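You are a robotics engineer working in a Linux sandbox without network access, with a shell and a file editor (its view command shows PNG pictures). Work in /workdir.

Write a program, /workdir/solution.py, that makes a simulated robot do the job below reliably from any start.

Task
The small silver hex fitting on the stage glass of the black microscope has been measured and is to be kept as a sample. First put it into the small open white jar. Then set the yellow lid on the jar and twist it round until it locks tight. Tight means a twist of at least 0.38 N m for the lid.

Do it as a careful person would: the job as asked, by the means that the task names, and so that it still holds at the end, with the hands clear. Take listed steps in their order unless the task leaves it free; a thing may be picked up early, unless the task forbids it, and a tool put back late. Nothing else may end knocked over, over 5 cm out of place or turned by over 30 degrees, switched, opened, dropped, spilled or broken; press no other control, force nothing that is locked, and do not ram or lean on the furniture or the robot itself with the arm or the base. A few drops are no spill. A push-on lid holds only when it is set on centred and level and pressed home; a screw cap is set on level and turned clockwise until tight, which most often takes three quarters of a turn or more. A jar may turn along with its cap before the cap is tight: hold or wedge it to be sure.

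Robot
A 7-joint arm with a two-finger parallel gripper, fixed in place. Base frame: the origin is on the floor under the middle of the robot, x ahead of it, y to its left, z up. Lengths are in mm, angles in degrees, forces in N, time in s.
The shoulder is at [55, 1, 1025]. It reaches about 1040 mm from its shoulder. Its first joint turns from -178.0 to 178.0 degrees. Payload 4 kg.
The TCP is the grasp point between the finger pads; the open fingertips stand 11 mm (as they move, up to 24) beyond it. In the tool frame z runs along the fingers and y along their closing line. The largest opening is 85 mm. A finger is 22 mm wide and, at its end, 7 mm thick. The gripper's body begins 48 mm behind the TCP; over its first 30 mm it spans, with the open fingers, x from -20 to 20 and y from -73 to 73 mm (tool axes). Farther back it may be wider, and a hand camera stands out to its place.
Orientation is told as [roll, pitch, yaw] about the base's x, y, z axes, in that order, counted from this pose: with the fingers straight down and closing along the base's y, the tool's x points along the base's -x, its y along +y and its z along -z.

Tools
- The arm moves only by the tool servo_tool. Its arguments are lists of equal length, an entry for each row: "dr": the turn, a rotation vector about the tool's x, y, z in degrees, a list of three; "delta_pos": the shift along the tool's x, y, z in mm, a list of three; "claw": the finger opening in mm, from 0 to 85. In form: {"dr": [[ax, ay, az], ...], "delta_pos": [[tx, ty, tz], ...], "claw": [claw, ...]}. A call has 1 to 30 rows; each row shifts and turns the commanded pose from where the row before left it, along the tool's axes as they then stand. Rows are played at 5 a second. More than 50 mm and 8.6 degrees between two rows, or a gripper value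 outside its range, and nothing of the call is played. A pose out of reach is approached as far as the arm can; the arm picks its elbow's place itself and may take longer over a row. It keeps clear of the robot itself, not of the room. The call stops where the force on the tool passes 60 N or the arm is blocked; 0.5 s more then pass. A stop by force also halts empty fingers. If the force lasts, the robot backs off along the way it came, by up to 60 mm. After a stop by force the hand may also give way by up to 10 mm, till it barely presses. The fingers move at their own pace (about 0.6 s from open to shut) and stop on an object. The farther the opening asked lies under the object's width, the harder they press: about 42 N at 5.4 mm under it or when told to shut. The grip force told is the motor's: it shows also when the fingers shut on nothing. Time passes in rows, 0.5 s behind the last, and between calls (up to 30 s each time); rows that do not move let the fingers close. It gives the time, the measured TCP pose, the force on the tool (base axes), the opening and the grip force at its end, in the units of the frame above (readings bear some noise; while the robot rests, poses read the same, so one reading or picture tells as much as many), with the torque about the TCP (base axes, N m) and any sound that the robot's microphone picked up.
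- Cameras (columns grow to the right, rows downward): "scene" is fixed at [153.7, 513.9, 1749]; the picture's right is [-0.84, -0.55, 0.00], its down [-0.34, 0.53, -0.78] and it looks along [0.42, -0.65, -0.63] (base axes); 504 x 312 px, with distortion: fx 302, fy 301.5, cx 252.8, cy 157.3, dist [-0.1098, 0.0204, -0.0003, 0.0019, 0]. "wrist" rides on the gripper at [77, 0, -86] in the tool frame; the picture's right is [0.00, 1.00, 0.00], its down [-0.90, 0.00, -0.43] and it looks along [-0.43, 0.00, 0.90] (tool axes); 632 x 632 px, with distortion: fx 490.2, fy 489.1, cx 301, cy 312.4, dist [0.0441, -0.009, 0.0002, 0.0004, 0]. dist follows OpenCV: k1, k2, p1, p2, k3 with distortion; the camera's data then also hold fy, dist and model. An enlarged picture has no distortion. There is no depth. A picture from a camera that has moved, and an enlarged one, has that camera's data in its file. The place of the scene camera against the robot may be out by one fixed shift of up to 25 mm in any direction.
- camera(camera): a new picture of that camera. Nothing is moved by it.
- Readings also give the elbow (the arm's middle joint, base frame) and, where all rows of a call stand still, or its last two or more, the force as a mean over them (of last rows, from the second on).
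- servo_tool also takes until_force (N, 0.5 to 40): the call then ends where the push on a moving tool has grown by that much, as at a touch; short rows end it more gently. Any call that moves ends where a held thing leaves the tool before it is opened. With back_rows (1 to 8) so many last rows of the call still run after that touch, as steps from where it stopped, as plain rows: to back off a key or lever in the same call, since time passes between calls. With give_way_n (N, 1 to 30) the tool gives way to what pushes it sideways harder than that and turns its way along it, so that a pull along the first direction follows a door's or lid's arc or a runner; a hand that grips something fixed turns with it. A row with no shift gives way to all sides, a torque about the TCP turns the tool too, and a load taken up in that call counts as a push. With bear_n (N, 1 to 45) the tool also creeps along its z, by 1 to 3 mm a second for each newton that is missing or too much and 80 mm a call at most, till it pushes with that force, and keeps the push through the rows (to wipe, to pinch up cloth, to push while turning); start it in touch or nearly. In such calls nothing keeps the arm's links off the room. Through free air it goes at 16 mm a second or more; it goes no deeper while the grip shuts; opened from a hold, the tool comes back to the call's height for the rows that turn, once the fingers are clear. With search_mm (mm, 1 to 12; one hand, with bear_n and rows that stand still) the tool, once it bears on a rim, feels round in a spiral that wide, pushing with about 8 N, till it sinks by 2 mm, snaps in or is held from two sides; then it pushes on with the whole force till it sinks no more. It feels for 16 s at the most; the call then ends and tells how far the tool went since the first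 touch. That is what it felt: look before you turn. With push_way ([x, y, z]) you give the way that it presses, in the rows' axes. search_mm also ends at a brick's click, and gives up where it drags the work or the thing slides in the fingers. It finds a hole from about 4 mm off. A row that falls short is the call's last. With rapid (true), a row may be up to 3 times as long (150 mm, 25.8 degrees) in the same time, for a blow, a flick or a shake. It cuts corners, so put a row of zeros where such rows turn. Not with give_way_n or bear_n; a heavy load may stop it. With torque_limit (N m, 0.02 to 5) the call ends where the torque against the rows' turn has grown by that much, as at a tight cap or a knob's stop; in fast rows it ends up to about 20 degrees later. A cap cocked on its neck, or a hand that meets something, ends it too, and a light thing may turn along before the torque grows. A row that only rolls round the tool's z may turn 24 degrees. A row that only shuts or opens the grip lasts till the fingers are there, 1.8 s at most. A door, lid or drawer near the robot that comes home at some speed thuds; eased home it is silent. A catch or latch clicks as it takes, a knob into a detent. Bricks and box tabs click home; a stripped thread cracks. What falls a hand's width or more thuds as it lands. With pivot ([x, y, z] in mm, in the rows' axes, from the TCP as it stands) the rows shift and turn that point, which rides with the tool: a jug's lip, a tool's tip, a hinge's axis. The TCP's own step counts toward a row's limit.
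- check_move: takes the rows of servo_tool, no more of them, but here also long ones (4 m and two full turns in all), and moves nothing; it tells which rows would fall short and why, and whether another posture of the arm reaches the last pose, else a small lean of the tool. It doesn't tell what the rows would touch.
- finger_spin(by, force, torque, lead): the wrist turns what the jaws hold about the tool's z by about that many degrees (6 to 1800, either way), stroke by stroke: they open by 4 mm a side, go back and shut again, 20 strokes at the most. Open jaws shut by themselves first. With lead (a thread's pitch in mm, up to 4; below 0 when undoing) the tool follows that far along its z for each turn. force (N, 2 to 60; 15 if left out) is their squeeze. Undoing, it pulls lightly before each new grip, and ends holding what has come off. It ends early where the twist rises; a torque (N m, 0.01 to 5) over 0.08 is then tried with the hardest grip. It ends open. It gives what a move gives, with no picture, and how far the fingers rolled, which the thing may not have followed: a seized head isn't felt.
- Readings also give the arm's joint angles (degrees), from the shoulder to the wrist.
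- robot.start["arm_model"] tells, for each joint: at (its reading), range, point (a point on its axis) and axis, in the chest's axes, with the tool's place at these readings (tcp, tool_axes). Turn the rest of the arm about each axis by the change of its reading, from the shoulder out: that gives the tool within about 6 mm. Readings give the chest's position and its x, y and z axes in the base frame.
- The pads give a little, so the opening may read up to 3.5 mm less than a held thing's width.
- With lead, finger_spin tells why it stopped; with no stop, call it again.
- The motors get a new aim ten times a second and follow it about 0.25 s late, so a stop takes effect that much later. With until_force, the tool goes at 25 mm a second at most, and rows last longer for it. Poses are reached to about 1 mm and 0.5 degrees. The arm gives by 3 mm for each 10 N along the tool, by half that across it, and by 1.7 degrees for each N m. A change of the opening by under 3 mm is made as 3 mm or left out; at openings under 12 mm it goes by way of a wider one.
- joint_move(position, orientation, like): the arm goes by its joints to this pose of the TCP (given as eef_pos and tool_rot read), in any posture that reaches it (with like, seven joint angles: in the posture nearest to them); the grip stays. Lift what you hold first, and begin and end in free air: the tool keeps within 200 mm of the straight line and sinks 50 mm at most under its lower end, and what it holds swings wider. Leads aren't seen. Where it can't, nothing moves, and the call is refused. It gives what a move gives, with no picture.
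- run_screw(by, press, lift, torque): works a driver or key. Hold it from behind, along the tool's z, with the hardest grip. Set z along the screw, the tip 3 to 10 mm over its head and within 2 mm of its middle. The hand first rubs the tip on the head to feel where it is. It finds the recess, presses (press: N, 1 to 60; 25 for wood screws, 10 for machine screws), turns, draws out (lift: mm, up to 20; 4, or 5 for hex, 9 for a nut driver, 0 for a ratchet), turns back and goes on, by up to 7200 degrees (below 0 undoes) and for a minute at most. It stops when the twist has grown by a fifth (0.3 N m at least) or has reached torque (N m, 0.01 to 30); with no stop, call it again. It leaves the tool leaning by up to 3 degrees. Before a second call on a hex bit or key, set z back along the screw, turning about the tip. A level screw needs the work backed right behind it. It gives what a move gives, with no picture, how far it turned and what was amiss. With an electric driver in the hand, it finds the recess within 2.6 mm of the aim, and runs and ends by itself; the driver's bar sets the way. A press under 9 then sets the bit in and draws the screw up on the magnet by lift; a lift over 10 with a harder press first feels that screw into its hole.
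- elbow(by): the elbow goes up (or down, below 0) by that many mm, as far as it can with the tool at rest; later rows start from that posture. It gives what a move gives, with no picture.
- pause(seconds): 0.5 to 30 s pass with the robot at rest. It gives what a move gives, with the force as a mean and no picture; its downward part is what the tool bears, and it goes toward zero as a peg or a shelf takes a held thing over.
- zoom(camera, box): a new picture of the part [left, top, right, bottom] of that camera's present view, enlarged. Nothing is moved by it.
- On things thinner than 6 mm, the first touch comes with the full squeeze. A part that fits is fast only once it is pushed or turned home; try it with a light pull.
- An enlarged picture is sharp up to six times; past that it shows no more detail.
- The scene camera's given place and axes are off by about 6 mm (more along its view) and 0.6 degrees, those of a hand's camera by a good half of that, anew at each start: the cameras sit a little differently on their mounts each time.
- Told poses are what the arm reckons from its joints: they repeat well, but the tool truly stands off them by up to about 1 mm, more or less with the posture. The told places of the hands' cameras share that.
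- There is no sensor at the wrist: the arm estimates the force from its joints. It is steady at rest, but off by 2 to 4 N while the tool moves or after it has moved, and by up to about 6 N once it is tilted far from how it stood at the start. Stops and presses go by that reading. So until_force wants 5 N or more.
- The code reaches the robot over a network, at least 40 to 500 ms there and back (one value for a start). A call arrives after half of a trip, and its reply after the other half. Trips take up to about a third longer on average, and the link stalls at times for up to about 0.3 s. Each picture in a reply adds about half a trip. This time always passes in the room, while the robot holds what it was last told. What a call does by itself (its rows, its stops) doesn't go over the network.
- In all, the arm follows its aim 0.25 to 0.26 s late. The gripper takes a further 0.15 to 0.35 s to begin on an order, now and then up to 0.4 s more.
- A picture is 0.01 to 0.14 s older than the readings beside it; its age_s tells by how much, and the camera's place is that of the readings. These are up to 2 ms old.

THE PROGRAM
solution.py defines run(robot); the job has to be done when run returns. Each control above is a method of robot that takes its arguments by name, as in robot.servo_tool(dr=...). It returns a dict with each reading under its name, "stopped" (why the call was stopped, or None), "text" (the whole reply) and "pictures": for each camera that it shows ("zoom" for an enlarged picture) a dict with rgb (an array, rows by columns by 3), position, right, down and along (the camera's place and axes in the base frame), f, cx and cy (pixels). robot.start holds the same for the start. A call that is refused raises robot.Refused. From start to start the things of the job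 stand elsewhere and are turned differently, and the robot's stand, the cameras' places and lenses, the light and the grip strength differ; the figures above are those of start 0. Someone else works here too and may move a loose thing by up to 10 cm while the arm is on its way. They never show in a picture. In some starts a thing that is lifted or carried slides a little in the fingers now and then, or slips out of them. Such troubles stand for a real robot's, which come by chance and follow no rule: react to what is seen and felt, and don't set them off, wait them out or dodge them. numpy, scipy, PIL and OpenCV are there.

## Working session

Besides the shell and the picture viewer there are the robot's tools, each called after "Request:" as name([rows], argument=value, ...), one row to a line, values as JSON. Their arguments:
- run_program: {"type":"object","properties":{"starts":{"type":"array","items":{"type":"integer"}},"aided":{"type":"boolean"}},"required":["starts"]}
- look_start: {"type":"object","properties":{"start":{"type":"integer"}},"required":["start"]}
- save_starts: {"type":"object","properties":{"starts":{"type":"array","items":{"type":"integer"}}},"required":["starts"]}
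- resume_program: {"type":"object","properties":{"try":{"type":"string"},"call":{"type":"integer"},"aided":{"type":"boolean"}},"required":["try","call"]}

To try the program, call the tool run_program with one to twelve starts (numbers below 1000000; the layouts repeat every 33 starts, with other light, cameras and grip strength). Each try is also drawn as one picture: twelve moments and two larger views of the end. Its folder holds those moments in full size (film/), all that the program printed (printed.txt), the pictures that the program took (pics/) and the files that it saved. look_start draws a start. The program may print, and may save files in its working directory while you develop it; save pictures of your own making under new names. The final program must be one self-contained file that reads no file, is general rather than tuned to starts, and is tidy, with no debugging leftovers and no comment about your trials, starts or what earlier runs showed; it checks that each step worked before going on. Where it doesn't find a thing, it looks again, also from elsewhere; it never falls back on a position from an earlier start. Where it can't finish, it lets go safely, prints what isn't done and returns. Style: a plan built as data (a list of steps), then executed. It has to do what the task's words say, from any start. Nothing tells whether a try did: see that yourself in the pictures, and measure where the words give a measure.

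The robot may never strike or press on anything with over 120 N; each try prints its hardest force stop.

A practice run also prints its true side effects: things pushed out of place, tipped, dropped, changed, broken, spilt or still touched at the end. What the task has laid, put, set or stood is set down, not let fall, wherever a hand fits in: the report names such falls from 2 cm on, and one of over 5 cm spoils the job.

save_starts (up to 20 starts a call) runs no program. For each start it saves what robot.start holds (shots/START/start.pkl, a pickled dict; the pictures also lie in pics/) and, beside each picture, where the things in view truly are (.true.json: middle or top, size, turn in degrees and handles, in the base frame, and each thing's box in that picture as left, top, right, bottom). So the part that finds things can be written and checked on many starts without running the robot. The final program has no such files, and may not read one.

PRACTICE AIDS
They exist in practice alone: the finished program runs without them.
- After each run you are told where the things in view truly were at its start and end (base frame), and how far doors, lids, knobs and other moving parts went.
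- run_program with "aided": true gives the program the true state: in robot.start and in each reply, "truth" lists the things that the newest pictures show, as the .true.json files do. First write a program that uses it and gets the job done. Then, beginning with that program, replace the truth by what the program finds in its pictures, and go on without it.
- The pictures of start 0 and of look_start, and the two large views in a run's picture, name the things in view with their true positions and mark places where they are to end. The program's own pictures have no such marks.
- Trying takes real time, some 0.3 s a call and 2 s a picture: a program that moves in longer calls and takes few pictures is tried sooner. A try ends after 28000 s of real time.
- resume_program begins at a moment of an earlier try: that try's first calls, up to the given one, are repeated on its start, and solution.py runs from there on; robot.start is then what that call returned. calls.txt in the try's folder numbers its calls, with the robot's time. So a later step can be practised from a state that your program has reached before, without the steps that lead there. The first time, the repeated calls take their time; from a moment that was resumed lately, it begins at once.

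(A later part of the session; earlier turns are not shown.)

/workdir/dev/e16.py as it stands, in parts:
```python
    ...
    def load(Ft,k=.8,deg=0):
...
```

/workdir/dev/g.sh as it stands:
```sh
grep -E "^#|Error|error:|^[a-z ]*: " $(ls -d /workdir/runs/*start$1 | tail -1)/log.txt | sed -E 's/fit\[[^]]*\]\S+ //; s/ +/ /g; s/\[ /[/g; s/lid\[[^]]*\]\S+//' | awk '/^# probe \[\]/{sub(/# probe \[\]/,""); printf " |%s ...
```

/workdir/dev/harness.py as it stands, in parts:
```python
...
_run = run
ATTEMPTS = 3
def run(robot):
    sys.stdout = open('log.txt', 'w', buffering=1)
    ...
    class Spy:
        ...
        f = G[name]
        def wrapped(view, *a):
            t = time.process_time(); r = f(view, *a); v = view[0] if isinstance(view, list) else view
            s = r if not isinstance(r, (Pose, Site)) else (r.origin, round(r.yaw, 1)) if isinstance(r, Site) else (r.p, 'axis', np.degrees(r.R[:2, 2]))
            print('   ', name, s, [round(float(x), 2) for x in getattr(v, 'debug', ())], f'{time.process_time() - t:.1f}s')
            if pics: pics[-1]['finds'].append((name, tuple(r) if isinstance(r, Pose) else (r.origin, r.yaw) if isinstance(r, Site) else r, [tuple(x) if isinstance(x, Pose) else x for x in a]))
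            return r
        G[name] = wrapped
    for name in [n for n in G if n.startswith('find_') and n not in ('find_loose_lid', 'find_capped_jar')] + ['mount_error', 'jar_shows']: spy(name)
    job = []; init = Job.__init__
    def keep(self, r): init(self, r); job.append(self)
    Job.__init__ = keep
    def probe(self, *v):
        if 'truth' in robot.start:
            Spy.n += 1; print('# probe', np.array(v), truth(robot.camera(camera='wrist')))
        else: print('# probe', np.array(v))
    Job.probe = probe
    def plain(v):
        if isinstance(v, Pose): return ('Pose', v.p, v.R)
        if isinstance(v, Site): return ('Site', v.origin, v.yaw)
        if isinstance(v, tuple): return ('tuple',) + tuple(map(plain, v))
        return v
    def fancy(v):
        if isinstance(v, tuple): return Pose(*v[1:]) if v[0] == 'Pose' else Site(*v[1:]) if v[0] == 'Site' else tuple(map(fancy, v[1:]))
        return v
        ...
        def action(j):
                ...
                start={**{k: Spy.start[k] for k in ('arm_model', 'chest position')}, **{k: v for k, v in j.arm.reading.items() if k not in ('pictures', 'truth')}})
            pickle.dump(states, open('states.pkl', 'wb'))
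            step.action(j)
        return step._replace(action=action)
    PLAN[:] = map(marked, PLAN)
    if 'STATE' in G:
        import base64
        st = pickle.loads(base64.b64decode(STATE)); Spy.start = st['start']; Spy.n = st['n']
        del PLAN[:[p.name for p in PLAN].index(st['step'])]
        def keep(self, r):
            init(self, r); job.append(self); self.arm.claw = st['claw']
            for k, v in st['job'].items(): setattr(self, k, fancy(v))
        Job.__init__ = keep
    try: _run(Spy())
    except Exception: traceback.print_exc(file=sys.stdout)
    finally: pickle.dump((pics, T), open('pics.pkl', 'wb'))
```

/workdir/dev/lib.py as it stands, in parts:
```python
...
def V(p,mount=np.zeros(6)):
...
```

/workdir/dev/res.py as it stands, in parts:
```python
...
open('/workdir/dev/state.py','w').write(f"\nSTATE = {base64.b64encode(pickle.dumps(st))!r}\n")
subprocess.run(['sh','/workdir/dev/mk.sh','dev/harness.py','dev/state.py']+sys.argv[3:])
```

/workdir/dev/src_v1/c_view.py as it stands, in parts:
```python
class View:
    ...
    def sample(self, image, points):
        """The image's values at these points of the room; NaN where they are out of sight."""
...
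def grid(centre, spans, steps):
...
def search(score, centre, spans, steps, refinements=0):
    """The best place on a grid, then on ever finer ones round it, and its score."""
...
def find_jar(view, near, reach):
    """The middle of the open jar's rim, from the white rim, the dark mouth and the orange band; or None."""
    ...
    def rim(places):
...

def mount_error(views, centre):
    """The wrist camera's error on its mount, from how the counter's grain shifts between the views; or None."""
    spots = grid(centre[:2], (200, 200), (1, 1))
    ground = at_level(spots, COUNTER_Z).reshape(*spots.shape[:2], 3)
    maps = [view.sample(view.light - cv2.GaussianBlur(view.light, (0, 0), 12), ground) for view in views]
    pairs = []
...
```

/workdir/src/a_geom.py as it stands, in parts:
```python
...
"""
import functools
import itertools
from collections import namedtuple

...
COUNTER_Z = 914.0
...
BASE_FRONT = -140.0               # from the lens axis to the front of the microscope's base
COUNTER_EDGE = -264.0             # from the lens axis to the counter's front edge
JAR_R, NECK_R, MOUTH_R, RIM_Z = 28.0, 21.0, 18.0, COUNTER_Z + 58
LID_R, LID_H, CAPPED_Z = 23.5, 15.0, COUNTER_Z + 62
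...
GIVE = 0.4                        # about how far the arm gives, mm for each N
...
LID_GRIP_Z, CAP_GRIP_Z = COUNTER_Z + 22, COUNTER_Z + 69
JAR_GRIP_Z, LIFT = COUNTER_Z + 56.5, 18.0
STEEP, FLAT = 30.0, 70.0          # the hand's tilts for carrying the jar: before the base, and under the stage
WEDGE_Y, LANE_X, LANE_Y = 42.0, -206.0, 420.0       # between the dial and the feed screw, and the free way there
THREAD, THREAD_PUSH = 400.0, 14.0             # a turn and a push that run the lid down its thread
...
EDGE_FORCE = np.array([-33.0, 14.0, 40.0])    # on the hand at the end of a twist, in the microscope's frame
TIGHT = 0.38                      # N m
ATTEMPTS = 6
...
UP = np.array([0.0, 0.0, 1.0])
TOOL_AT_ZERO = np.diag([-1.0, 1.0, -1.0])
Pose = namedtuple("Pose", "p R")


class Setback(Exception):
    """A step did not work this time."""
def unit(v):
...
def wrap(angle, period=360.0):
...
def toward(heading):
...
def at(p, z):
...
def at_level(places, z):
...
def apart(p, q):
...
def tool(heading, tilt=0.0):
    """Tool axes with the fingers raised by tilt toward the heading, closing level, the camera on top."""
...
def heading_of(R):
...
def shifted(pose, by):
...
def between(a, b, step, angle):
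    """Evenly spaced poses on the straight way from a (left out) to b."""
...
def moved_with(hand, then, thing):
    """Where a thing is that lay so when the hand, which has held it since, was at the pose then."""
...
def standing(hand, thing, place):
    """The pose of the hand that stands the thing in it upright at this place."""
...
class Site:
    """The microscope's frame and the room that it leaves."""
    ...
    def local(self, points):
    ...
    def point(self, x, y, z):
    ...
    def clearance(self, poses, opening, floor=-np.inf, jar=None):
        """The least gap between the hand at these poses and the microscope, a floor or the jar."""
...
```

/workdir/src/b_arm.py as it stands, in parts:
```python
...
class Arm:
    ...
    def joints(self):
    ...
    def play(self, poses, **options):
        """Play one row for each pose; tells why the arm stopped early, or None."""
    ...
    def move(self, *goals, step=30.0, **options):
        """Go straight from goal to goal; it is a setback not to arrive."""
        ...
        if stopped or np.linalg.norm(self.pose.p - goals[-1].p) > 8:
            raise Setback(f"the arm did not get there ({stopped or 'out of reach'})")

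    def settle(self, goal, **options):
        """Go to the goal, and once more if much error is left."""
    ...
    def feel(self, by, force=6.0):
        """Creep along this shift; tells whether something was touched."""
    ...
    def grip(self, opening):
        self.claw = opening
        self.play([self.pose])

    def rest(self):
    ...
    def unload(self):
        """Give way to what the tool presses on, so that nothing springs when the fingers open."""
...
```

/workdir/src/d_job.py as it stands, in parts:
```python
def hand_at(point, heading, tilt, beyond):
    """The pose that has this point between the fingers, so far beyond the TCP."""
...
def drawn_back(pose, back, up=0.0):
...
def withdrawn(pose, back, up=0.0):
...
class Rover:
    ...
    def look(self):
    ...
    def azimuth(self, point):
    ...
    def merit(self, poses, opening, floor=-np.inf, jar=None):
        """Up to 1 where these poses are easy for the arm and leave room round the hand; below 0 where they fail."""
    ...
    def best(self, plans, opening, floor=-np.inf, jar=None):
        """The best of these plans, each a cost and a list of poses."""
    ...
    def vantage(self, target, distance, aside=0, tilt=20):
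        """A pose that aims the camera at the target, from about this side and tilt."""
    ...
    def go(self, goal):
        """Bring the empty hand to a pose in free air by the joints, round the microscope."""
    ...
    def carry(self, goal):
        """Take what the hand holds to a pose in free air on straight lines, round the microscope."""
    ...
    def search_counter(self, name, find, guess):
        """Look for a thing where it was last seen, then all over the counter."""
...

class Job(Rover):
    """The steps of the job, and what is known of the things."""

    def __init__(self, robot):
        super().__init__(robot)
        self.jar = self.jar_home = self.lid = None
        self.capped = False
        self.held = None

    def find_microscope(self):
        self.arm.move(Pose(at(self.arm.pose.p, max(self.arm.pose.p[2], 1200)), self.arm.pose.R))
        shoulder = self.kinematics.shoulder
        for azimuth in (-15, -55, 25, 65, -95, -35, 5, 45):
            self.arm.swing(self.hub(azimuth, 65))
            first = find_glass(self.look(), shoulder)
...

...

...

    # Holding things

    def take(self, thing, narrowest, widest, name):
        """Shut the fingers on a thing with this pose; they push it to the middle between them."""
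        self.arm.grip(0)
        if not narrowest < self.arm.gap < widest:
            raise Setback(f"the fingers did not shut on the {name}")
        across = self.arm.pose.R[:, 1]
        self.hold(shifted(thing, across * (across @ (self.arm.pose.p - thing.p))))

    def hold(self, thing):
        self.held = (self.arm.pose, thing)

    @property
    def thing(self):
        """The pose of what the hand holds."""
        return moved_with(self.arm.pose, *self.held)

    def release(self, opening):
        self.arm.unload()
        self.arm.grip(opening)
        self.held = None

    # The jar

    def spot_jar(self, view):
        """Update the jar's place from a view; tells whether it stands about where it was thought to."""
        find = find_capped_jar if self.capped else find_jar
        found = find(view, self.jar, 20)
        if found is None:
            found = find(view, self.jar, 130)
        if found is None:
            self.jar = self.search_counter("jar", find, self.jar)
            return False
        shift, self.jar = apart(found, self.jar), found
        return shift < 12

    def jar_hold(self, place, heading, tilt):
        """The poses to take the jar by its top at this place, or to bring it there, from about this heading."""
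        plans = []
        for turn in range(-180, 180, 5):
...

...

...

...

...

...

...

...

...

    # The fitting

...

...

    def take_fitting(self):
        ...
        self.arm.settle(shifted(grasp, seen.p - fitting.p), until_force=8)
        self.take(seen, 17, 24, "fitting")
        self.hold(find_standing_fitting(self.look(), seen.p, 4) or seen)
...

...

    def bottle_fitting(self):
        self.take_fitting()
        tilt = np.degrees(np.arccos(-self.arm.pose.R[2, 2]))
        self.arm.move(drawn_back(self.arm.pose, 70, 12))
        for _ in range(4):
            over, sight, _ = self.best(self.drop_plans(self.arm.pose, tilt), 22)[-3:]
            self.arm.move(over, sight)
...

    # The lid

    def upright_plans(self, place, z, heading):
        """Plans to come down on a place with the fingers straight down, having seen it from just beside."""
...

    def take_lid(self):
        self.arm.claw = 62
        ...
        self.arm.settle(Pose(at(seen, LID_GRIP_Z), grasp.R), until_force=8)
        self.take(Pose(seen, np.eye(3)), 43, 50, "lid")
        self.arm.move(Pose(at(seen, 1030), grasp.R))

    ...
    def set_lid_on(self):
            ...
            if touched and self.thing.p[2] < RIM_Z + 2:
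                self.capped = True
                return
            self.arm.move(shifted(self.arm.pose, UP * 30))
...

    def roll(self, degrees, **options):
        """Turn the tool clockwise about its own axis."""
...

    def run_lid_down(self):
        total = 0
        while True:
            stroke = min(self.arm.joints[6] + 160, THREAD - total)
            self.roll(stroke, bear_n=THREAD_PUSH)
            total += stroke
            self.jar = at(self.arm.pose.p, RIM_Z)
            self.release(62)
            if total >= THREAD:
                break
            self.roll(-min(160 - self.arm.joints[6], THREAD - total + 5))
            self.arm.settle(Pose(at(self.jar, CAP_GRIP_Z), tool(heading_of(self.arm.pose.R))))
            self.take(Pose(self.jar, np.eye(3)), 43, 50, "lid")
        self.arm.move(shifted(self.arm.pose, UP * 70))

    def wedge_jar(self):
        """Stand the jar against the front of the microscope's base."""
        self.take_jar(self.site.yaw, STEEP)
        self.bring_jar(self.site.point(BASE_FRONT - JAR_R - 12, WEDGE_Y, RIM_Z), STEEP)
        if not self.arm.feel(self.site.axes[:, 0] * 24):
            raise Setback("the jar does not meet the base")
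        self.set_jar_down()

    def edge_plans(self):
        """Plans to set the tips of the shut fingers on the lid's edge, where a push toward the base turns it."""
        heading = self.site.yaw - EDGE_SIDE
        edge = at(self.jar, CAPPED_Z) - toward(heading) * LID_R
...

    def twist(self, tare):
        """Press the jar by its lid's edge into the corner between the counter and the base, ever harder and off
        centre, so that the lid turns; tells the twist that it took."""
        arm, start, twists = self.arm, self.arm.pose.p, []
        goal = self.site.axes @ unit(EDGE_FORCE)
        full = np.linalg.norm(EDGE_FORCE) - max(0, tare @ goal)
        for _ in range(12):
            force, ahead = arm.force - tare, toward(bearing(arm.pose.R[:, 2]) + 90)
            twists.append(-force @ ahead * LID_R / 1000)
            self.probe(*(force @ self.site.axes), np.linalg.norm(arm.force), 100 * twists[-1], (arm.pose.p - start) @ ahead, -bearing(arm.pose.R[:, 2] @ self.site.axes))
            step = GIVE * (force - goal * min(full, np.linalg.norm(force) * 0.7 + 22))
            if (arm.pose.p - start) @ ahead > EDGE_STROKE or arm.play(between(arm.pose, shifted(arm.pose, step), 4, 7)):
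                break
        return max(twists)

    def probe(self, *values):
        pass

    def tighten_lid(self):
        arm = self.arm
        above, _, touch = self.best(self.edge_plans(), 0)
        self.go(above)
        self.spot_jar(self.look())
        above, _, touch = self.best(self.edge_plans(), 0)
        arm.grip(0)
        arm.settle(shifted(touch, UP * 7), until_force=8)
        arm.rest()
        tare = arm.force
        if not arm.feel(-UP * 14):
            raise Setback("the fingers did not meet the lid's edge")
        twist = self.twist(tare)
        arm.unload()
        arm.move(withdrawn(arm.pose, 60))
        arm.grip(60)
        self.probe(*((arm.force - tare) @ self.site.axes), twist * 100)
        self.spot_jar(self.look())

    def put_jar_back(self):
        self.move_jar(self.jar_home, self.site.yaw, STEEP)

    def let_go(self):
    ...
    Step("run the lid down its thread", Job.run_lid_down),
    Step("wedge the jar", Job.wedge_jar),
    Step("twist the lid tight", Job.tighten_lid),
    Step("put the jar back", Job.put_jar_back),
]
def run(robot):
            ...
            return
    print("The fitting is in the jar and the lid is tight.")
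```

View /workdir/pics/m.png

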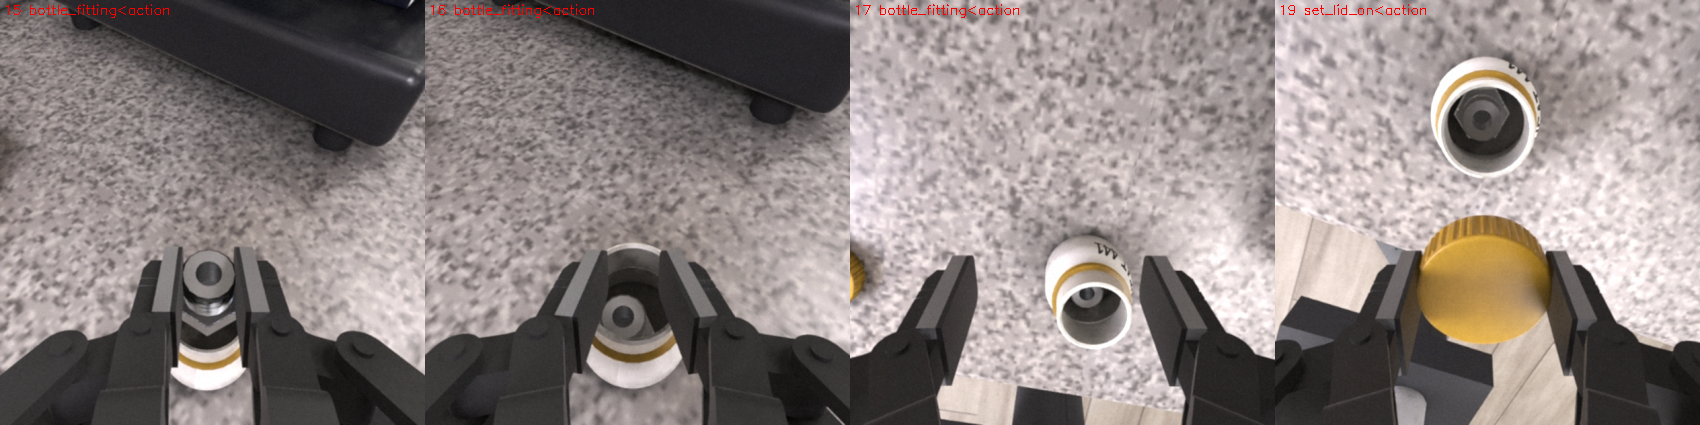

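```bash
cd /workdir && cp -r src dev/src_v2 && python - <<'EOF'
s=open('src/d_job.py').read()
a=s.index("class Job(Rover):")
head=s[:a]
mic=s[s.index("    def find_microscope(self):"):s.index("    # Holding things")]
body='''class Job(Rover):
    """The steps of the job, and what is known of the things."""

    def __init__(self, robot):
        super().__init__(robot)
        self.jar = self.jar_home = self.lid = self.fitting = self.held = None
        self.filled = self.capped = self.threaded = self.tight = False

'''+mic+'''    # Holding things

    def take(self, name, thing, narrowest, widest):
        """Shut the fingers on a thing with this pose; they push it to the middle between them."""
        self.arm.grip(0)
        if not narrowest < self.arm.gap < widest:
            raise Setback(f"the fingers did not shut on the {name}")
        across = self.arm.pose.R[:, 1]
        centred = shifted(thing, across * (across @ (self.arm.pose.p - thing.p)))
        self.held = Hold(name, self.arm.gap, self.arm.pose, centred)

    def hold(self, thing):
        self.held = self.held._replace(hand=self.arm.pose, thing=thing)

    @property
    def thing(self):
        """The pose of what the hand holds."""
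        return moved_with(self.arm.pose, self.held.hand, self.held.thing)

    def release(self, opening):
        self.arm.unload()
        self.arm.grip(opening)
        self.held = None

    def free_spot(self):
        """A bare place on the counter near the hand."""
        others = [self.jar] + ([] if self.capped or self.held.name == "lid" else [self.lid])
        spots = [self.site.point(x, y, COUNTER_Z) for x in range(-190, -80, 35) for y in range(290, 440, 35)]
        return max(spots, key=lambda spot: min(110, *(apart(spot, other) for other in others))
                   - 0.05 * apart(spot, self.arm.pose.p))

    def let_go(self):
        """After a setback: set down what the hand still holds, open it and draw it clear."""
        arm = self.arm
        arm.unload()
        arm.play([arm.pose] * 5)
        if self.held and arm.gap > self.held.gap - 6:
            if self.held.name != "jar":
                with contextlib.suppress(Setback):
                    self.carry(standing(arm.pose, self.thing, self.free_spot() + UP * 75))
            arm.feel(-UP * (self.thing.p[2] - COUNTER_Z + 10))
        if self.held:
            setattr(self, self.held.name, self.thing.p)
        self.release(min(85, arm.gap + 14))
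        arm.play(between(arm.pose, withdrawn(arm.pose, 50, 10), 10, 7), until_force=15)

    # The jar

    def spot_jar(self, view):
        """Update the jar's place from a view; tells whether it stands about where it was thought to."""
        def find(view, near, reach):
            for capped in (self.capped, not self.capped) if self.filled and not self.held else (self.capped,):
                found = (find_capped_jar if capped else find_jar)(view, near, reach)
                if found is not None:
                    self.capped, self.threaded, self.tight = capped, self.threaded and capped, self.tight and capped
                    return found
            return None

        found = find(view, self.jar, 20)
        if found is None:
            found = find(view, self.jar, 130)
        if found is None:
            self.jar = self.search_counter("jar", find, self.jar)
            return False
        shift, self.jar = apart(found, self.jar), found
        return shift < 12

    def jar_plans(self, place, heading, tilt):
        """Plans to take the jar by its top at this place, or to bring it there, from about this heading."""
        for turn in range(-180, 180, 5):
            pose = hand_at(at(place, JAR_GRIP_Z), self.site.yaw + turn, tilt, 14)
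            cost = 0.004 * abs(wrap(self.site.yaw + turn - heading))
            yield cost, [withdrawn(pose, 60, 50), withdrawn(pose, 60), shifted(pose, UP * LIFT), pose]

    def room_to_hold(self, place):
        """The merit of the best steep hold on a jar at this place."""
        return max(self.merit(poses, 60) for _, poses in list(self.jar_plans(place, 0, STEEP))[::3])

    def room_to_turn(self, place):
        """The merit of turning the hand round and round above a jar at this place."""
        poses = [Pose(at(place, z), tool(self.azimuth(place) + turn))
                 for turn in range(0, 360, 30) for z in (982, 1030)]
        return min(self.merit(poses[:2], 62), (self.site.clearance(poses, 62) - 3) / 17)

    def take_jar(self, tilt):
        self.arm.grip(60)
        for _ in range(4):
            heading = self.site.yaw - (60 if tilt == FLAT else 0)
            above, behind, _, grasp = self.best(self.jar_plans(self.jar, heading, tilt), 60)
            self.go(above)
            if not self.spot_jar(self.look()):
                continue
            self.arm.move(behind, until_force=10)
            if self.spot_jar(self.look()):
                break
            self.arm.move(above)
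        else:
            raise Setback("the jar does not stay in its place")
        if self.capped and not self.threaded:
            raise Setback("the jar cannot be carried by its loose lid")
        if self.jar_home is None:
            self.jar_home = self.jar
        self.arm.settle(hand_at(at(self.jar, JAR_GRIP_Z), heading_of(grasp.R), tilt, 14), until_force=10)
        self.take("jar", Pose(at(self.jar, JAR_GRIP_Z), np.eye(3)), 38, 50)

    def bring_jar(self, place, tilt):
        """Carry the jar low over the counter, round the base and the cases, until it hangs just above this place."""
        start, end = self.site.local(self.jar), self.site.local(place)
        way = [(start[0], min(start[1], LANE_Y)), (end[0], min(end[1], LANE_Y))]
        if min(start[1], end[1]) < BEFORE_BASE:
            way[1:1] = [(LANE_X, y) for _, y in way]
        poses = [shifted(self.arm.pose, UP * LIFT)]
        for spot in [self.site.point(x, y, 0) for x, y in way] + [place]:
            poses.append(self.best(self.jar_plans(spot, heading_of(poses[-1].R), tilt), 60)[2])
        self.arm.move(*poses, shifted(poses[-1], UP * (4 - LIFT)), step=20)

    def set_jar_down(self):
        if not self.arm.feel(-UP * 14):
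            raise Setback("the jar did not come to stand")
        self.jar = self.thing.p
        self.release(60)
        self.arm.move(withdrawn(self.arm.pose, 60))
        self.spot_jar(self.look())
        self.arm.move(shifted(self.arm.pose, UP * 50))

    def move_jar(self, place, tilt):
        self.take_jar(tilt)
        self.bring_jar(place, tilt)
        self.set_jar_down()

    def has_room(self):
        if self.threaded:
            return self.tight or self.site.local(self.jar)[1] < BEFORE_BASE or self.room_to_hold(self.jar) > 0.2
        return self.capped and self.held is not None or self.room_to_turn(self.jar) > 0.2

    def make_room(self):
        """Stand the jar where the hand can turn above it."""
        places = [self.site.point(x, y, RIM_Z) for x in range(-190, -60, 25) for y in range(260, 420, 25)]

        def worth(place):
            free = 200 if self.capped else min(apart(point, self.lid) for point in np.linspace(self.jar, place, 12))
            return min(self.room_to_turn(place), (free - 55) / 60) - 0.001 * apart(place, self.jar)

        self.move_jar(max(places, key=worth), STEEP if self.site.local(self.jar)[1] < BEFORE_BASE else FLAT)

    def upright_plans(self, place, z, heading):
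        """Plans to come down on a place with the fingers straight down, having seen it from just beside."""
        for turn in range(-150, 151, 15):
            pose = Pose(at(place, z), tool(self.azimuth(place) + turn))
            cost = 0.002 * abs(wrap(heading_of(pose.R) - heading))
            yield cost, [Pose(at(drawn_back(pose, 45).p, 1030), pose.R), pose]

    def look_down_on_jar(self):
        """A picture of the jar from right above."""
        self.arm.grip(62)
        for _ in range(4):
            self.go(self.best(self.upright_plans(self.jar, CAP_GRIP_Z, self.azimuth(self.jar)), 62)[0])
            view = self.look()
            if self.spot_jar(view):
                return view
        raise Setback("the jar does not stay in its place")

'''+s[s.index("    # The fitting"):s.index("    # The lid")]+'''    # The lid

'''+s[s.index("    def take_lid(self):"):s.index("    def run_lid_down(self):")]+'''    def run_lid_down(self):
        """Turn the lid, stroke by stroke, until the jar turns along with it."""
        arm, total = self.arm, 0
        if not self.held:
            self.look_down_on_jar()
            if not self.capped:
                raise Setback("the lid is not on the jar")
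            arm.move(Pose(at(self.jar, 1005), arm.pose.R))
        while total < THREAD:
            if not self.held:
                self.roll(-np.clip(THREAD - total - 150 - arm.joints[6], 0, 160 - arm.joints[6]))
                arm.settle(Pose(at(self.jar, CAP_GRIP_Z), tool(heading_of(arm.pose.R))), until_force=8)
                self.take("jar", Pose(self.jar, np.eye(3)), 43, 50)
            stroke = min(arm.joints[6] + 160, THREAD - total)
            self.roll(stroke, bear_n=THREAD_PUSH)
            total += stroke
            self.jar = at(arm.pose.p, RIM_Z)
            self.release(62)
        arm.move(shifted(arm.pose, UP * 70))
        self.threaded = True

    def is_wedged(self):
        x, y, _ = self.site.local(self.jar)
        return abs(x - (BASE_FRONT - JAR_R)) < 7 and abs(y - WEDGE_Y) < 15

'''+s[s.index("    def wedge_jar(self):"):s.index("    def twist(self, tare):")]+'''    def twist(self, tare):
        """Press the jar by its lid's edge into the corner between the counter and the base, ever harder and off
        centre, so that the lid turns; tells the twist that it bore."""
        arm, start, twists = self.arm, self.arm.pose.p, []
        goal, ahead = self.site.axes @ unit(EDGE_FORCE), toward(self.site.yaw + 90 - EDGE_SIDE)
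        full = np.linalg.norm(EDGE_FORCE) - max(0, tare @ goal)
        for _ in range(16):
            force = arm.force - tare
            twists.append(-force @ ahead * LID_R / 1000)
            self.probe(*(force @ self.site.axes), np.linalg.norm(arm.force), 100 * twists[-1], (arm.pose.p - start) @ ahead)
            step = GIVE * (force - goal * min(full, np.linalg.norm(force) * 0.7 + 22))
            if (arm.pose.p - start) @ ahead > EDGE_STROKE:
                break
            if arm.play(between(arm.pose, shifted(arm.pose, step), 4, 7)):
                break
        return np.median(sorted(twists)[-3:])

    def probe(self, *values):
        pass

    def tighten_lid(self):
        arm = self.arm
        arm.grip(60)
        self.go(self.best(self.edge_plans(), 60)[0])
        self.spot_jar(self.look())
        if not self.is_wedged():
            raise Setback("the jar no longer stands against the base")
        touch = self.best(self.edge_plans(), 0)[-1]
        arm.grip(0)
        arm.settle(shifted(touch, UP * 7), until_force=8)
        arm.rest()
        tare = arm.force
        if not arm.feel(-UP * 15):
            raise Setback("the fingers did not meet the lid's edge")
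        twist = self.twist(tare)
        print(f"The lid bore a twist of {twist:.2f} N m.")
        self.threaded, self.tight = twist > TIGHT / 2, twist > TIGHT * 1.15
        arm.unload()
        arm.move(withdrawn(arm.pose, 60))
        arm.grip(60)
        self.spot_jar(self.look())

    def is_home(self):
        return apart(self.jar, self.jar_home) < 45

    def put_jar_back(self):
        """Stand the jar where it stood, by two holds if that is under the stage."""
        x, y, _ = self.site.local(self.jar_home)
        home = self.site.point(max(x, COUNTER_EDGE + 42), max(y, BESIDE_BASE), RIM_Z)
        steps = [home + self.site.axes[:, 1] * out for out in range(0, 101, 10)]
        place = next((place for place in steps if self.room_to_hold(place) > 0.4), steps[-1])
        if self.site.local(self.jar)[1] < BEFORE_BASE:
            self.move_jar(place, STEEP)
        if apart(self.jar, self.jar_home) > 35:
            self.move_jar(home, FLAT)


Step = namedtuple("Step", "name action done")

PLAN = [
    Step("find the microscope", Job.find_microscope, lambda job: job.site is not None),
    Step("find the jar and the lid", Job.survey_counter, lambda job: job.jar is not None and job.lid is not None),
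    Step("make room round the jar", Job.make_room, Job.has_room),
    Step("put the fitting into the jar", Job.bottle_fitting, lambda job: job.filled),
    Step("set the lid on the jar", Job.set_lid_on, lambda job: job.capped),
    Step("run the lid down its thread", Job.run_lid_down, lambda job: job.threaded),
    Step("wedge the jar", Job.wedge_jar, lambda job: job.tight or job.is_wedged()),
    Step("twist the lid tight", Job.tighten_lid, lambda job: job.tight),
    Step("put the jar back", Job.put_jar_back, Job.is_home),
]


def run(robot):
    """Always take the first step whose result does not hold, so that what comes undone is done again."""
    job, attempts = Job(robot), Counter()
    while step := next((step for step in PLAN if not step.done(job)), None):
        attempts[step] += 1
        if attempts[step] > ATTEMPTS:
            print("Not done: " + "; ".join(left.name for left in PLAN[PLAN.index(step):]) + ".")
            return
        try:
            step.action(job)
        except (Setback, robot.Refused) as setback:
            print(f"{step.name}: {setback}")
            job.let_go()
    print("The fitting is in the jar and the lid is tight.")
'''
s=head+body
s=s.replace("self.take_jar(self.site.yaw, STEEP)","self.take_jar(STEEP)")
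s=s.replace('self.take(seen, 17, 24, "fitting")','self.take("fitting", seen, 17, 24)').replace('self.take(Pose(seen, np.eye(3)), 43, 50, "lid")','self.take("lid", Pose(seen, np.eye(3)), 43, 50)')
import re
s=re.sub(r"self.arm.claw = (\d+)",r"self.arm.grip(\1)",s)
s=s.replace('''        self.held = None
        self.look()
        self.arm.move(shifted(self.arm.pose, UP * 70), step=10)
        self.arm.grip(62)
        self.go(self.vantage(at(self.jar, COUNTER_Z), 230, 0, 0))
        self.spot_jar(self.look())
''','''        self.fitting, self.held = self.thing.p, None
        self.arm.move(shifted(self.arm.pose, UP * 70), step=10)
        self.filled = jar_is_filled(self.look_down_on_jar(), self.jar)
''')
s=s.replace('''    def bottle_fitting(self):
        self.take_fitting()
''','''    def bottle_fitting(self):
        self.filled = jar_is_filled(self.look_down_on_jar(), self.jar)
        if self.filled or not self.has_room():
            return
        self.take_fitting()
''')
s=s.replace("                self.capped = True\n                return","                self.capped, self.held = True, self.held._replace(name=\"jar\")\n                return")
open('src/d_job.py','w').write(s)

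s=open('src/a_geom.py').read()
s=s.replace("import functools","import contextlib\nimport functools").replace("from collections import namedtuple","from collections import Counter, namedtuple")
s=s.replace('Pose = namedtuple("Pose", "p R")','Pose = namedtuple("Pose", "p R")\nHold = namedtuple("Hold", "name gap hand thing")')
s=s.replace("WEDGE_Y, LANE_X, LANE_Y = 42.0,","BEFORE_BASE, BESIDE_BASE = 180.0, 220.0\nWEDGE_Y, LANE_X, LANE_Y = 47.0,")
s=s.replace("np.array([-33.0, 14.0, 40.0])","np.array([-33.0, 13.0, 40.0])")
open('src/a_geom.py','w').write(s)

s=open('src/b_arm.py').read()
s=s.replace('''        self.claw = opening
        self.play([self.pose])''','''        if opening != self.claw:
            self.claw = opening
            self.play([self.pose])''')
open('src/b_arm.py','w').write(s)

s=open('src/c_view.py').read()
s=s.replace('''def mount_error(''','''def jar_is_filled(view, rim):
    """Whether something shows through the jar's mouth, against its plain floor."""
    floor = at_level(grid(rim[:2], (20, 20), (1, 1)), COUNTER_Z + 4)
    mouth = floor + (view.position - floor) * (RIM_Z - floor[0, 2]) / (view.position[2] - floor[0, 2])
    seen = (np.hypot(*(floor - rim)[:, :2].T) < 19) & (np.hypot(*(mouth - rim)[:, :2].T) < MOUTH_R - 4)
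    light = view.sample(cv2.GaussianBlur(view.light, (0, 0), 1.5), floor[seen])
    spread = np.nanpercentile(light, 97) - np.nanpercentile(light, 3) if np.isfinite(light).sum() > 100 else 0
    view.debug = (spread, seen.sum())
    return bool(spread > 0.4)


def mount_error(''')
open('src/c_view.py','w').write(s)

s=open('dev/harness.py').read()
s=s.replace("['mount_error', 'jar_shows']","['mount_error', 'jar_shows', 'jar_is_filled']").replace("ATTEMPTS = 3\n","ATTEMPTS = 4\n")
s=s.replace("        if isinstance(v, Pose): return ('Pose', v.p, v.R)\n","        if isinstance(v, Pose): return ('Pose', v.p, v.R)\n        if isinstance(v, Hold): return ('Hold',) + tuple(map(plain, v))\n")
s=s.replace("else Site(*v[1:]) if v[0] == 'Site' else","else Site(*v[1:]) if v[0] == 'Site' else Hold(*map(fancy, v[1:])) if v[0] == 'Hold' else")
s=s.replace("        del PLAN[:[p.name for p in PLAN].index(st['step'])]\n","")
s=s.replace("""        if 'truth' in robot.start:
            Spy.n += 1;""","""        if 'truth' in robot.start and 'PROBES' in G:
            Spy.n += 1;""")
open('dev/harness.py','w').write(s)
EOF
python - <<'EOF'
exec(open('/workdir/dev/lib.py').read())
pics,T=pickle.load(open('/workdir/runs/045_start4/pics.pkl','rb'))
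v=V(pics[19],pics[19]['mount']); print(jar_is_filled(v,find_jar(v,np.array([586,79,972.]),20)),v.debug)
EOF
sh dev/mk.sh dev/harness.py; cat > dev/sum.py <<'EOF'
# sum.py NNN : one block per try of that run number
import sys,glob,re
for d in sorted(glob.glob(f'/workdir/runs/{sys.argv[1]}_start*'),key=lambda d:int(d.split('start')[1])):
    L=open(d+'/log.txt').read().split('\n'); step=None; rel={}
    out=[]
    for l in L:
        if l.startswith('STEP'): step=l[5:].split(' call')[0]
        m=re.search(r'REL (-?\d+)',l)
        if m: rel.setdefault(step,[]).append(int(m[1]))
        if re.match(r'^[a-z][a-z ]*: |Not done|Traceback|\w*Error|The lid bore',l): out.append(l.replace('the arm did not get there','').replace('; the commanded pose is now the measured one','').replace('The lid bore a twist of','T')[:130])
    a=rel.get('wedge the jar',[None])[-1]; b=(rel.get('put the jar back') or rel.get('twist the lid tight') or [None])[-1]
    fill=[re.search(r'(True|False) \[([\d.]+)',l).group(2) for l in L if 'jar_is_filled' in l and '[' in l]
    grip=max([float(m[1]) for l in L for m in [re.search(r' g 4\d\.\d (\d+\.\d)',l)] if m] or [0])
    steps=''.join(l.split()[1][0] if 'back' not in l else 'B' for l in L if l.startswith('STEP'))
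    print(d.split('/')[-1],steps,f'grip {grip:.0f} fill',','.join(fill),'REL',a,b,'+%d'%((a-b+180)%360-180) if None not in (a,b) else '', 'DONE' if 'lid is tight' in L[-2] else 'FAIL','|',' | '.join(out))
EOF
```

```text
True (np.float32(1.0752425), np.int64(712))
```

```bash
cd /workdir && ls && ls dev && wc -l src/*.py && cat src/a_geom.py
```

```text
dev
pics
runs
shots
solution.py
src
start0
tab.py
base.py
comp.py
e1.py
e10.py
e11.py
e12.py
e13.py
e14.py
e15.py
e16.py
e17.py
e18.py
e2.py
e3.py
e4.py
e5.py
e6.py
e7.py
e8.py
e9.py
g.sh
harness.py
l.sh
lay.py
lay2.py
lay3.py
lay4.py
lay5.py
lay6.py
lay7.py
lay8.py
lg.sh
lib.py
lp.py
lp2.py
lp3.py
lp4.py
lp5.py
lp6.py
lp7.py
m1.py
m2.py
m3.py
m4.py
m5.py
m6.py
m7.py
mk.sh
mos.py
pv.py
res.py
sites.pkl
sites2.pkl
src_v1
src_v2
state.py
stop.py
sum.py
t1.py
v1.py
v2.py
v3.py
v4.py
v5.py
x1.py
x10.py
x11.py
x12.py
x13.py
x14.py
x2.py
x3.py
x4.py
x5.py
x6.py
x7.py
x8.py
x9.py
  209 src/a_geom.py
  137 src/b_arm.py
  306 src/c_view.py
  602 src/d_job.py
 1254 total
"""Put the hex fitting from the microscope's stage glass into the jar and screw the yellow lid on tight.

Lengths are in mm, angles in degrees and forces in N. Everything is found with the cameras. One hand cannot
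hold the jar and turn the lid, so for the last twist the jar is wedged between the counter and the front of
the microscope's base, and afterwards it is put back where it stood.
"""
import contextlib
import functools
import itertools
from collections import Counter, namedtuple

import cv2
import numpy as np
from scipy.ndimage import map_coordinates
from scipy.optimize import least_squares
from scipy.spatial.transform import Rotation

# The workplace and the things, heights above the floor.
COUNTER_Z = 914.0
CLUTTER_Z = COUNTER_Z + 65        # nothing loose on the counter is taller
GLASS_Z, GLASS_HALF = 1140.0, 75.0
BASE_FRONT = -140.0               # from the lens axis to the front of the microscope's base
COUNTER_EDGE = -264.0             # from the lens axis to the counter's front edge
JAR_R, NECK_R, MOUTH_R, RIM_Z = 28.0, 21.0, 18.0, COUNTER_Z + 58
LID_R, LID_H, CAPPED_Z = 23.5, 15.0, COUNTER_Z + 62
HEX_R, HEX_H, STUB_R, BORE_R, FITTING_H = 15.0, 11.0, 10.0, 4.7, 30.0
COUNTER_SPOTS = [(-110, 400), (-110, 620), (-140, 260), (90, 420), (-140, 820)]     # in the microscope's frame

# The hand.
CAMERA, CAMERA_AIM = np.array([77.0, 0.0, -86.0]), np.array([-0.43, 0.0, 0.90])
FINGERTIP = 23.6                  # beyond the TCP when the fingers are shut
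GIVE = 0.4                        # about how far the arm gives, mm for each N

# How things are handled.
GRIP_ON_STUB = 28.0               # above the fitting's foot
SINK = 9.0                        # the fitting's foot is at least this deep in the jar's mouth when the fingers open
LID_GRIP_Z, CAP_GRIP_Z = COUNTER_Z + 22, COUNTER_Z + 69
JAR_GRIP_Z, LIFT = COUNTER_Z + 56.5, 18.0
STEEP, FLAT = 30.0, 70.0          # the hand's tilts for carrying the jar: before the base, and under the stage
BEFORE_BASE, BESIDE_BASE = 180.0, 220.0
WEDGE_Y, LANE_X, LANE_Y = 47.0, -206.0, 420.0       # between the dial and the feed screw, and the free way there
THREAD, THREAD_PUSH = 400.0, 14.0             # a turn and a push that run the lid down its thread
EDGE_SIDE = 64.0                  # where the fingers bear on the lid's edge, from straight opposite the base
EDGE_SLOPE, EDGE_STROKE = 40.0, 14.0          # how their tips slope there, and how far they may drive the edge
EDGE_FORCE = np.array([-33.0, 13.0, 40.0])    # on the hand at the end of a twist, in the microscope's frame
TIGHT = 0.38                      # N m
ATTEMPTS = 6

# The microscope and its surroundings in its own frame: x toward the wall, y to the left.
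BOXES = np.array([
    (-118, 118, -210, 210, 1080, 1140),       # stage
    (-124, 124, -124, 124, 1005, 1080),       # cross slide
    (-140, 295, -178, 178, 914, 1008),        # base
    (-216, -118, -92, -34, 1032, 1092),       # feed screw
    (-168, -137, 96, 126, 963, 993),          # lamp dial
    (35, 155, -48, 48, 1310, 1900),           # head
    (148, 285, -75, 75, 1005, 1900),          # column
    (-150, 330, -900, -215, 914, 1200),       # readout
    (60, 330, -900, -150, 1200, 1900),        # monitor
    (300, 900, -2000, 2000, 0, 3000),         # wall
], float)
POSTS = [(42.0, 1260.0, 1293.0), (35.0, 1290.0, 1900.0)]     # ring light and lens: radius, bottom, top

UP = np.array([0.0, 0.0, 1.0])
TOOL_AT_ZERO = np.diag([-1.0, 1.0, -1.0])
Pose = namedtuple("Pose", "p R")
Hold = namedtuple("Hold", "name gap hand thing")


class Setback(Exception):
    """A step did not work this time."""


def unit(v):
    return np.asarray(v, float) / np.linalg.norm(v)


def wrap(angle, period=360.0):
    return (angle + period / 2) % period - period / 2


def toward(heading):
    return np.array([np.cos(np.radians(heading)), np.sin(np.radians(heading)), 0.0])


def bearing(v):
    return float(np.degrees(np.arctan2(v[1], v[0])))


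def at(p, z):
    return np.array([p[0], p[1], z], float)


def at_level(places, z):
    flat = places.reshape(-1, 2)
    return np.column_stack([flat, np.full(len(flat), z)])


def apart(p, q):
    return float(np.hypot(p[0] - q[0], p[1] - q[1]))


def turned(degrees):
    """The matrix of a rotation vector."""
    return Rotation.from_rotvec(degrees, degrees=True).as_matrix()


def turn_between(R0, R1):
    """The rotation vector from R0 to R1 in the axes of R0."""
    return Rotation.from_matrix(R0.T @ R1).as_rotvec(degrees=True)


def tool(heading, tilt=0.0):
    """Tool axes with the fingers raised by tilt toward the heading, closing level, the camera on top."""
    ahead, s, c = toward(heading), np.sin(np.radians(tilt)), np.cos(np.radians(tilt))
    x, z = ahead * c + UP * s, ahead * s - UP * c
    return np.column_stack([x, np.cross(z, x), z])


def heading_of(R):
    return bearing(np.cross(UP, R[:, 1]))


def shifted(pose, by):
    return Pose(pose.p + by, pose.R)


def between(a, b, step, angle):
    """Evenly spaced poses on the straight way from a (left out) to b."""
    turn = turn_between(a.R, b.R)
    n = int(max(1, np.ceil(np.linalg.norm(b.p - a.p) / step), np.ceil(np.linalg.norm(turn) / angle)))
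    return [Pose(a.p + (b.p - a.p) * k / n, a.R @ turned(turn * k / n)) for k in range(1, n + 1)]


def along(corners, step, angle):
    return [pose for a, b in zip(corners, corners[1:]) for pose in between(a, b, step, angle)]


def moved_with(hand, then, thing):
    """Where a thing is that lay so when the hand, which has held it since, was at the pose then."""
    turn = hand.R @ then.R.T
    return Pose(hand.p + turn @ (thing.p - then.p), turn @ thing.R)


def standing(hand, thing, place):
    """The pose of the hand that stands the thing in it upright at this place."""
    turn = Rotation.align_vectors([UP], [thing.R[:, 2]])[0].as_matrix()
    return Pose(place + turn @ (hand.p - thing.p), turn @ hand.R)


def circle(radius, n=48):
    a = np.linspace(0, 2 * np.pi, n, endpoint=False)
    return radius * np.column_stack([np.cos(a), np.sin(a), np.zeros(n)])


def box_edges(*spans):
    axes = [np.linspace(lo, hi, int(abs(hi - lo) / 12) + 2) for lo, hi in spans]
    return [p for p in itertools.product(*axes) if sum(v in span for v, span in zip(p, spans)) >= 2]


def finger_parts(opening):
    """Points on the edges of each finger's pad and links, in the tool frame."""
    half, tip = opening / 2, 24 - opening ** 2 / 560
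    parts = [((-11, 11), (half, half + 9), (tip - 40, tip)),
             ((-14, 14), (half + 3, half + 26), (tip - 62, tip - 36)),
             ((-18, 18), (half / 2 + 12, half / 2 + 52), (-80, tip - 62))]
    return [np.array(box_edges(*part)) * (1, side, 1) for part in parts for side in (-1, 1)]


@functools.cache
def hand_points(opening):
    """Points on the outside of the hand, its camera and the wrist, in the tool frame; with no opening, no fingers."""
    camera = [(x, y, z) for x, z in ((77, -115), (88, -109), (99, -103), (93, -93), (87, -84), (66, -95))
              for y in (-14, 0, 14)]
    housings = box_edges((-55, -32), (-20, 20), (-122, -85)) + box_edges((35, 81), (-51, 51), (-167, -140))
    wrist = [circle(38 if z > -250 else 48, 16) + z * UP for z in range(-350, -70, 25)]
    return np.vstack([camera, housings] + wrist + (finger_parts(opening) if opening else []))


class Site:
    """The microscope's frame and the room that it leaves."""

    def __init__(self, centre, yaw):
        self.origin, self.yaw, self.axes = at(centre, 0), yaw, turned(UP * yaw)

    def local(self, points):
        return (points - self.origin) @ self.axes

    def point(self, x, y, z):
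        return self.origin + self.axes @ (x, y, z)

    def distance(self, points):
        """How far each point is from the microscope."""
        p = self.local(points)
        out = np.maximum(BOXES[:, 0::2] - p[..., None, :], p[..., None, :] - BOXES[:, 1::2])
        gaps = [np.linalg.norm(np.maximum(out, 0), axis=-1).min(-1)]
        r, z = np.hypot(p[..., 0], p[..., 1]), p[..., 2]
        gaps += [np.hypot(np.maximum(r - radius, 0), z - np.clip(z, lo, hi)) for radius, lo, hi in POSTS]
        return np.min(gaps, axis=0)

    def clearance(self, poses, opening, floor=-np.inf, jar=None):
        """The least gap between the hand at these poses and the microscope, a floor or the jar."""
        hand = hand_points(opening)
        points = np.vstack([pose.p + hand @ pose.R.T for pose in poses])
        gaps = [self.distance(points), points[:, 2] - floor]
        if jar is not None:
            beside = np.hypot(*(points - jar)[:, :2].T) - JAR_R
            gaps.append(np.hypot(np.maximum(beside, 0), np.maximum(points[:, 2] - CAPPED_Z, 0)))
        return float(np.min(gaps))
```

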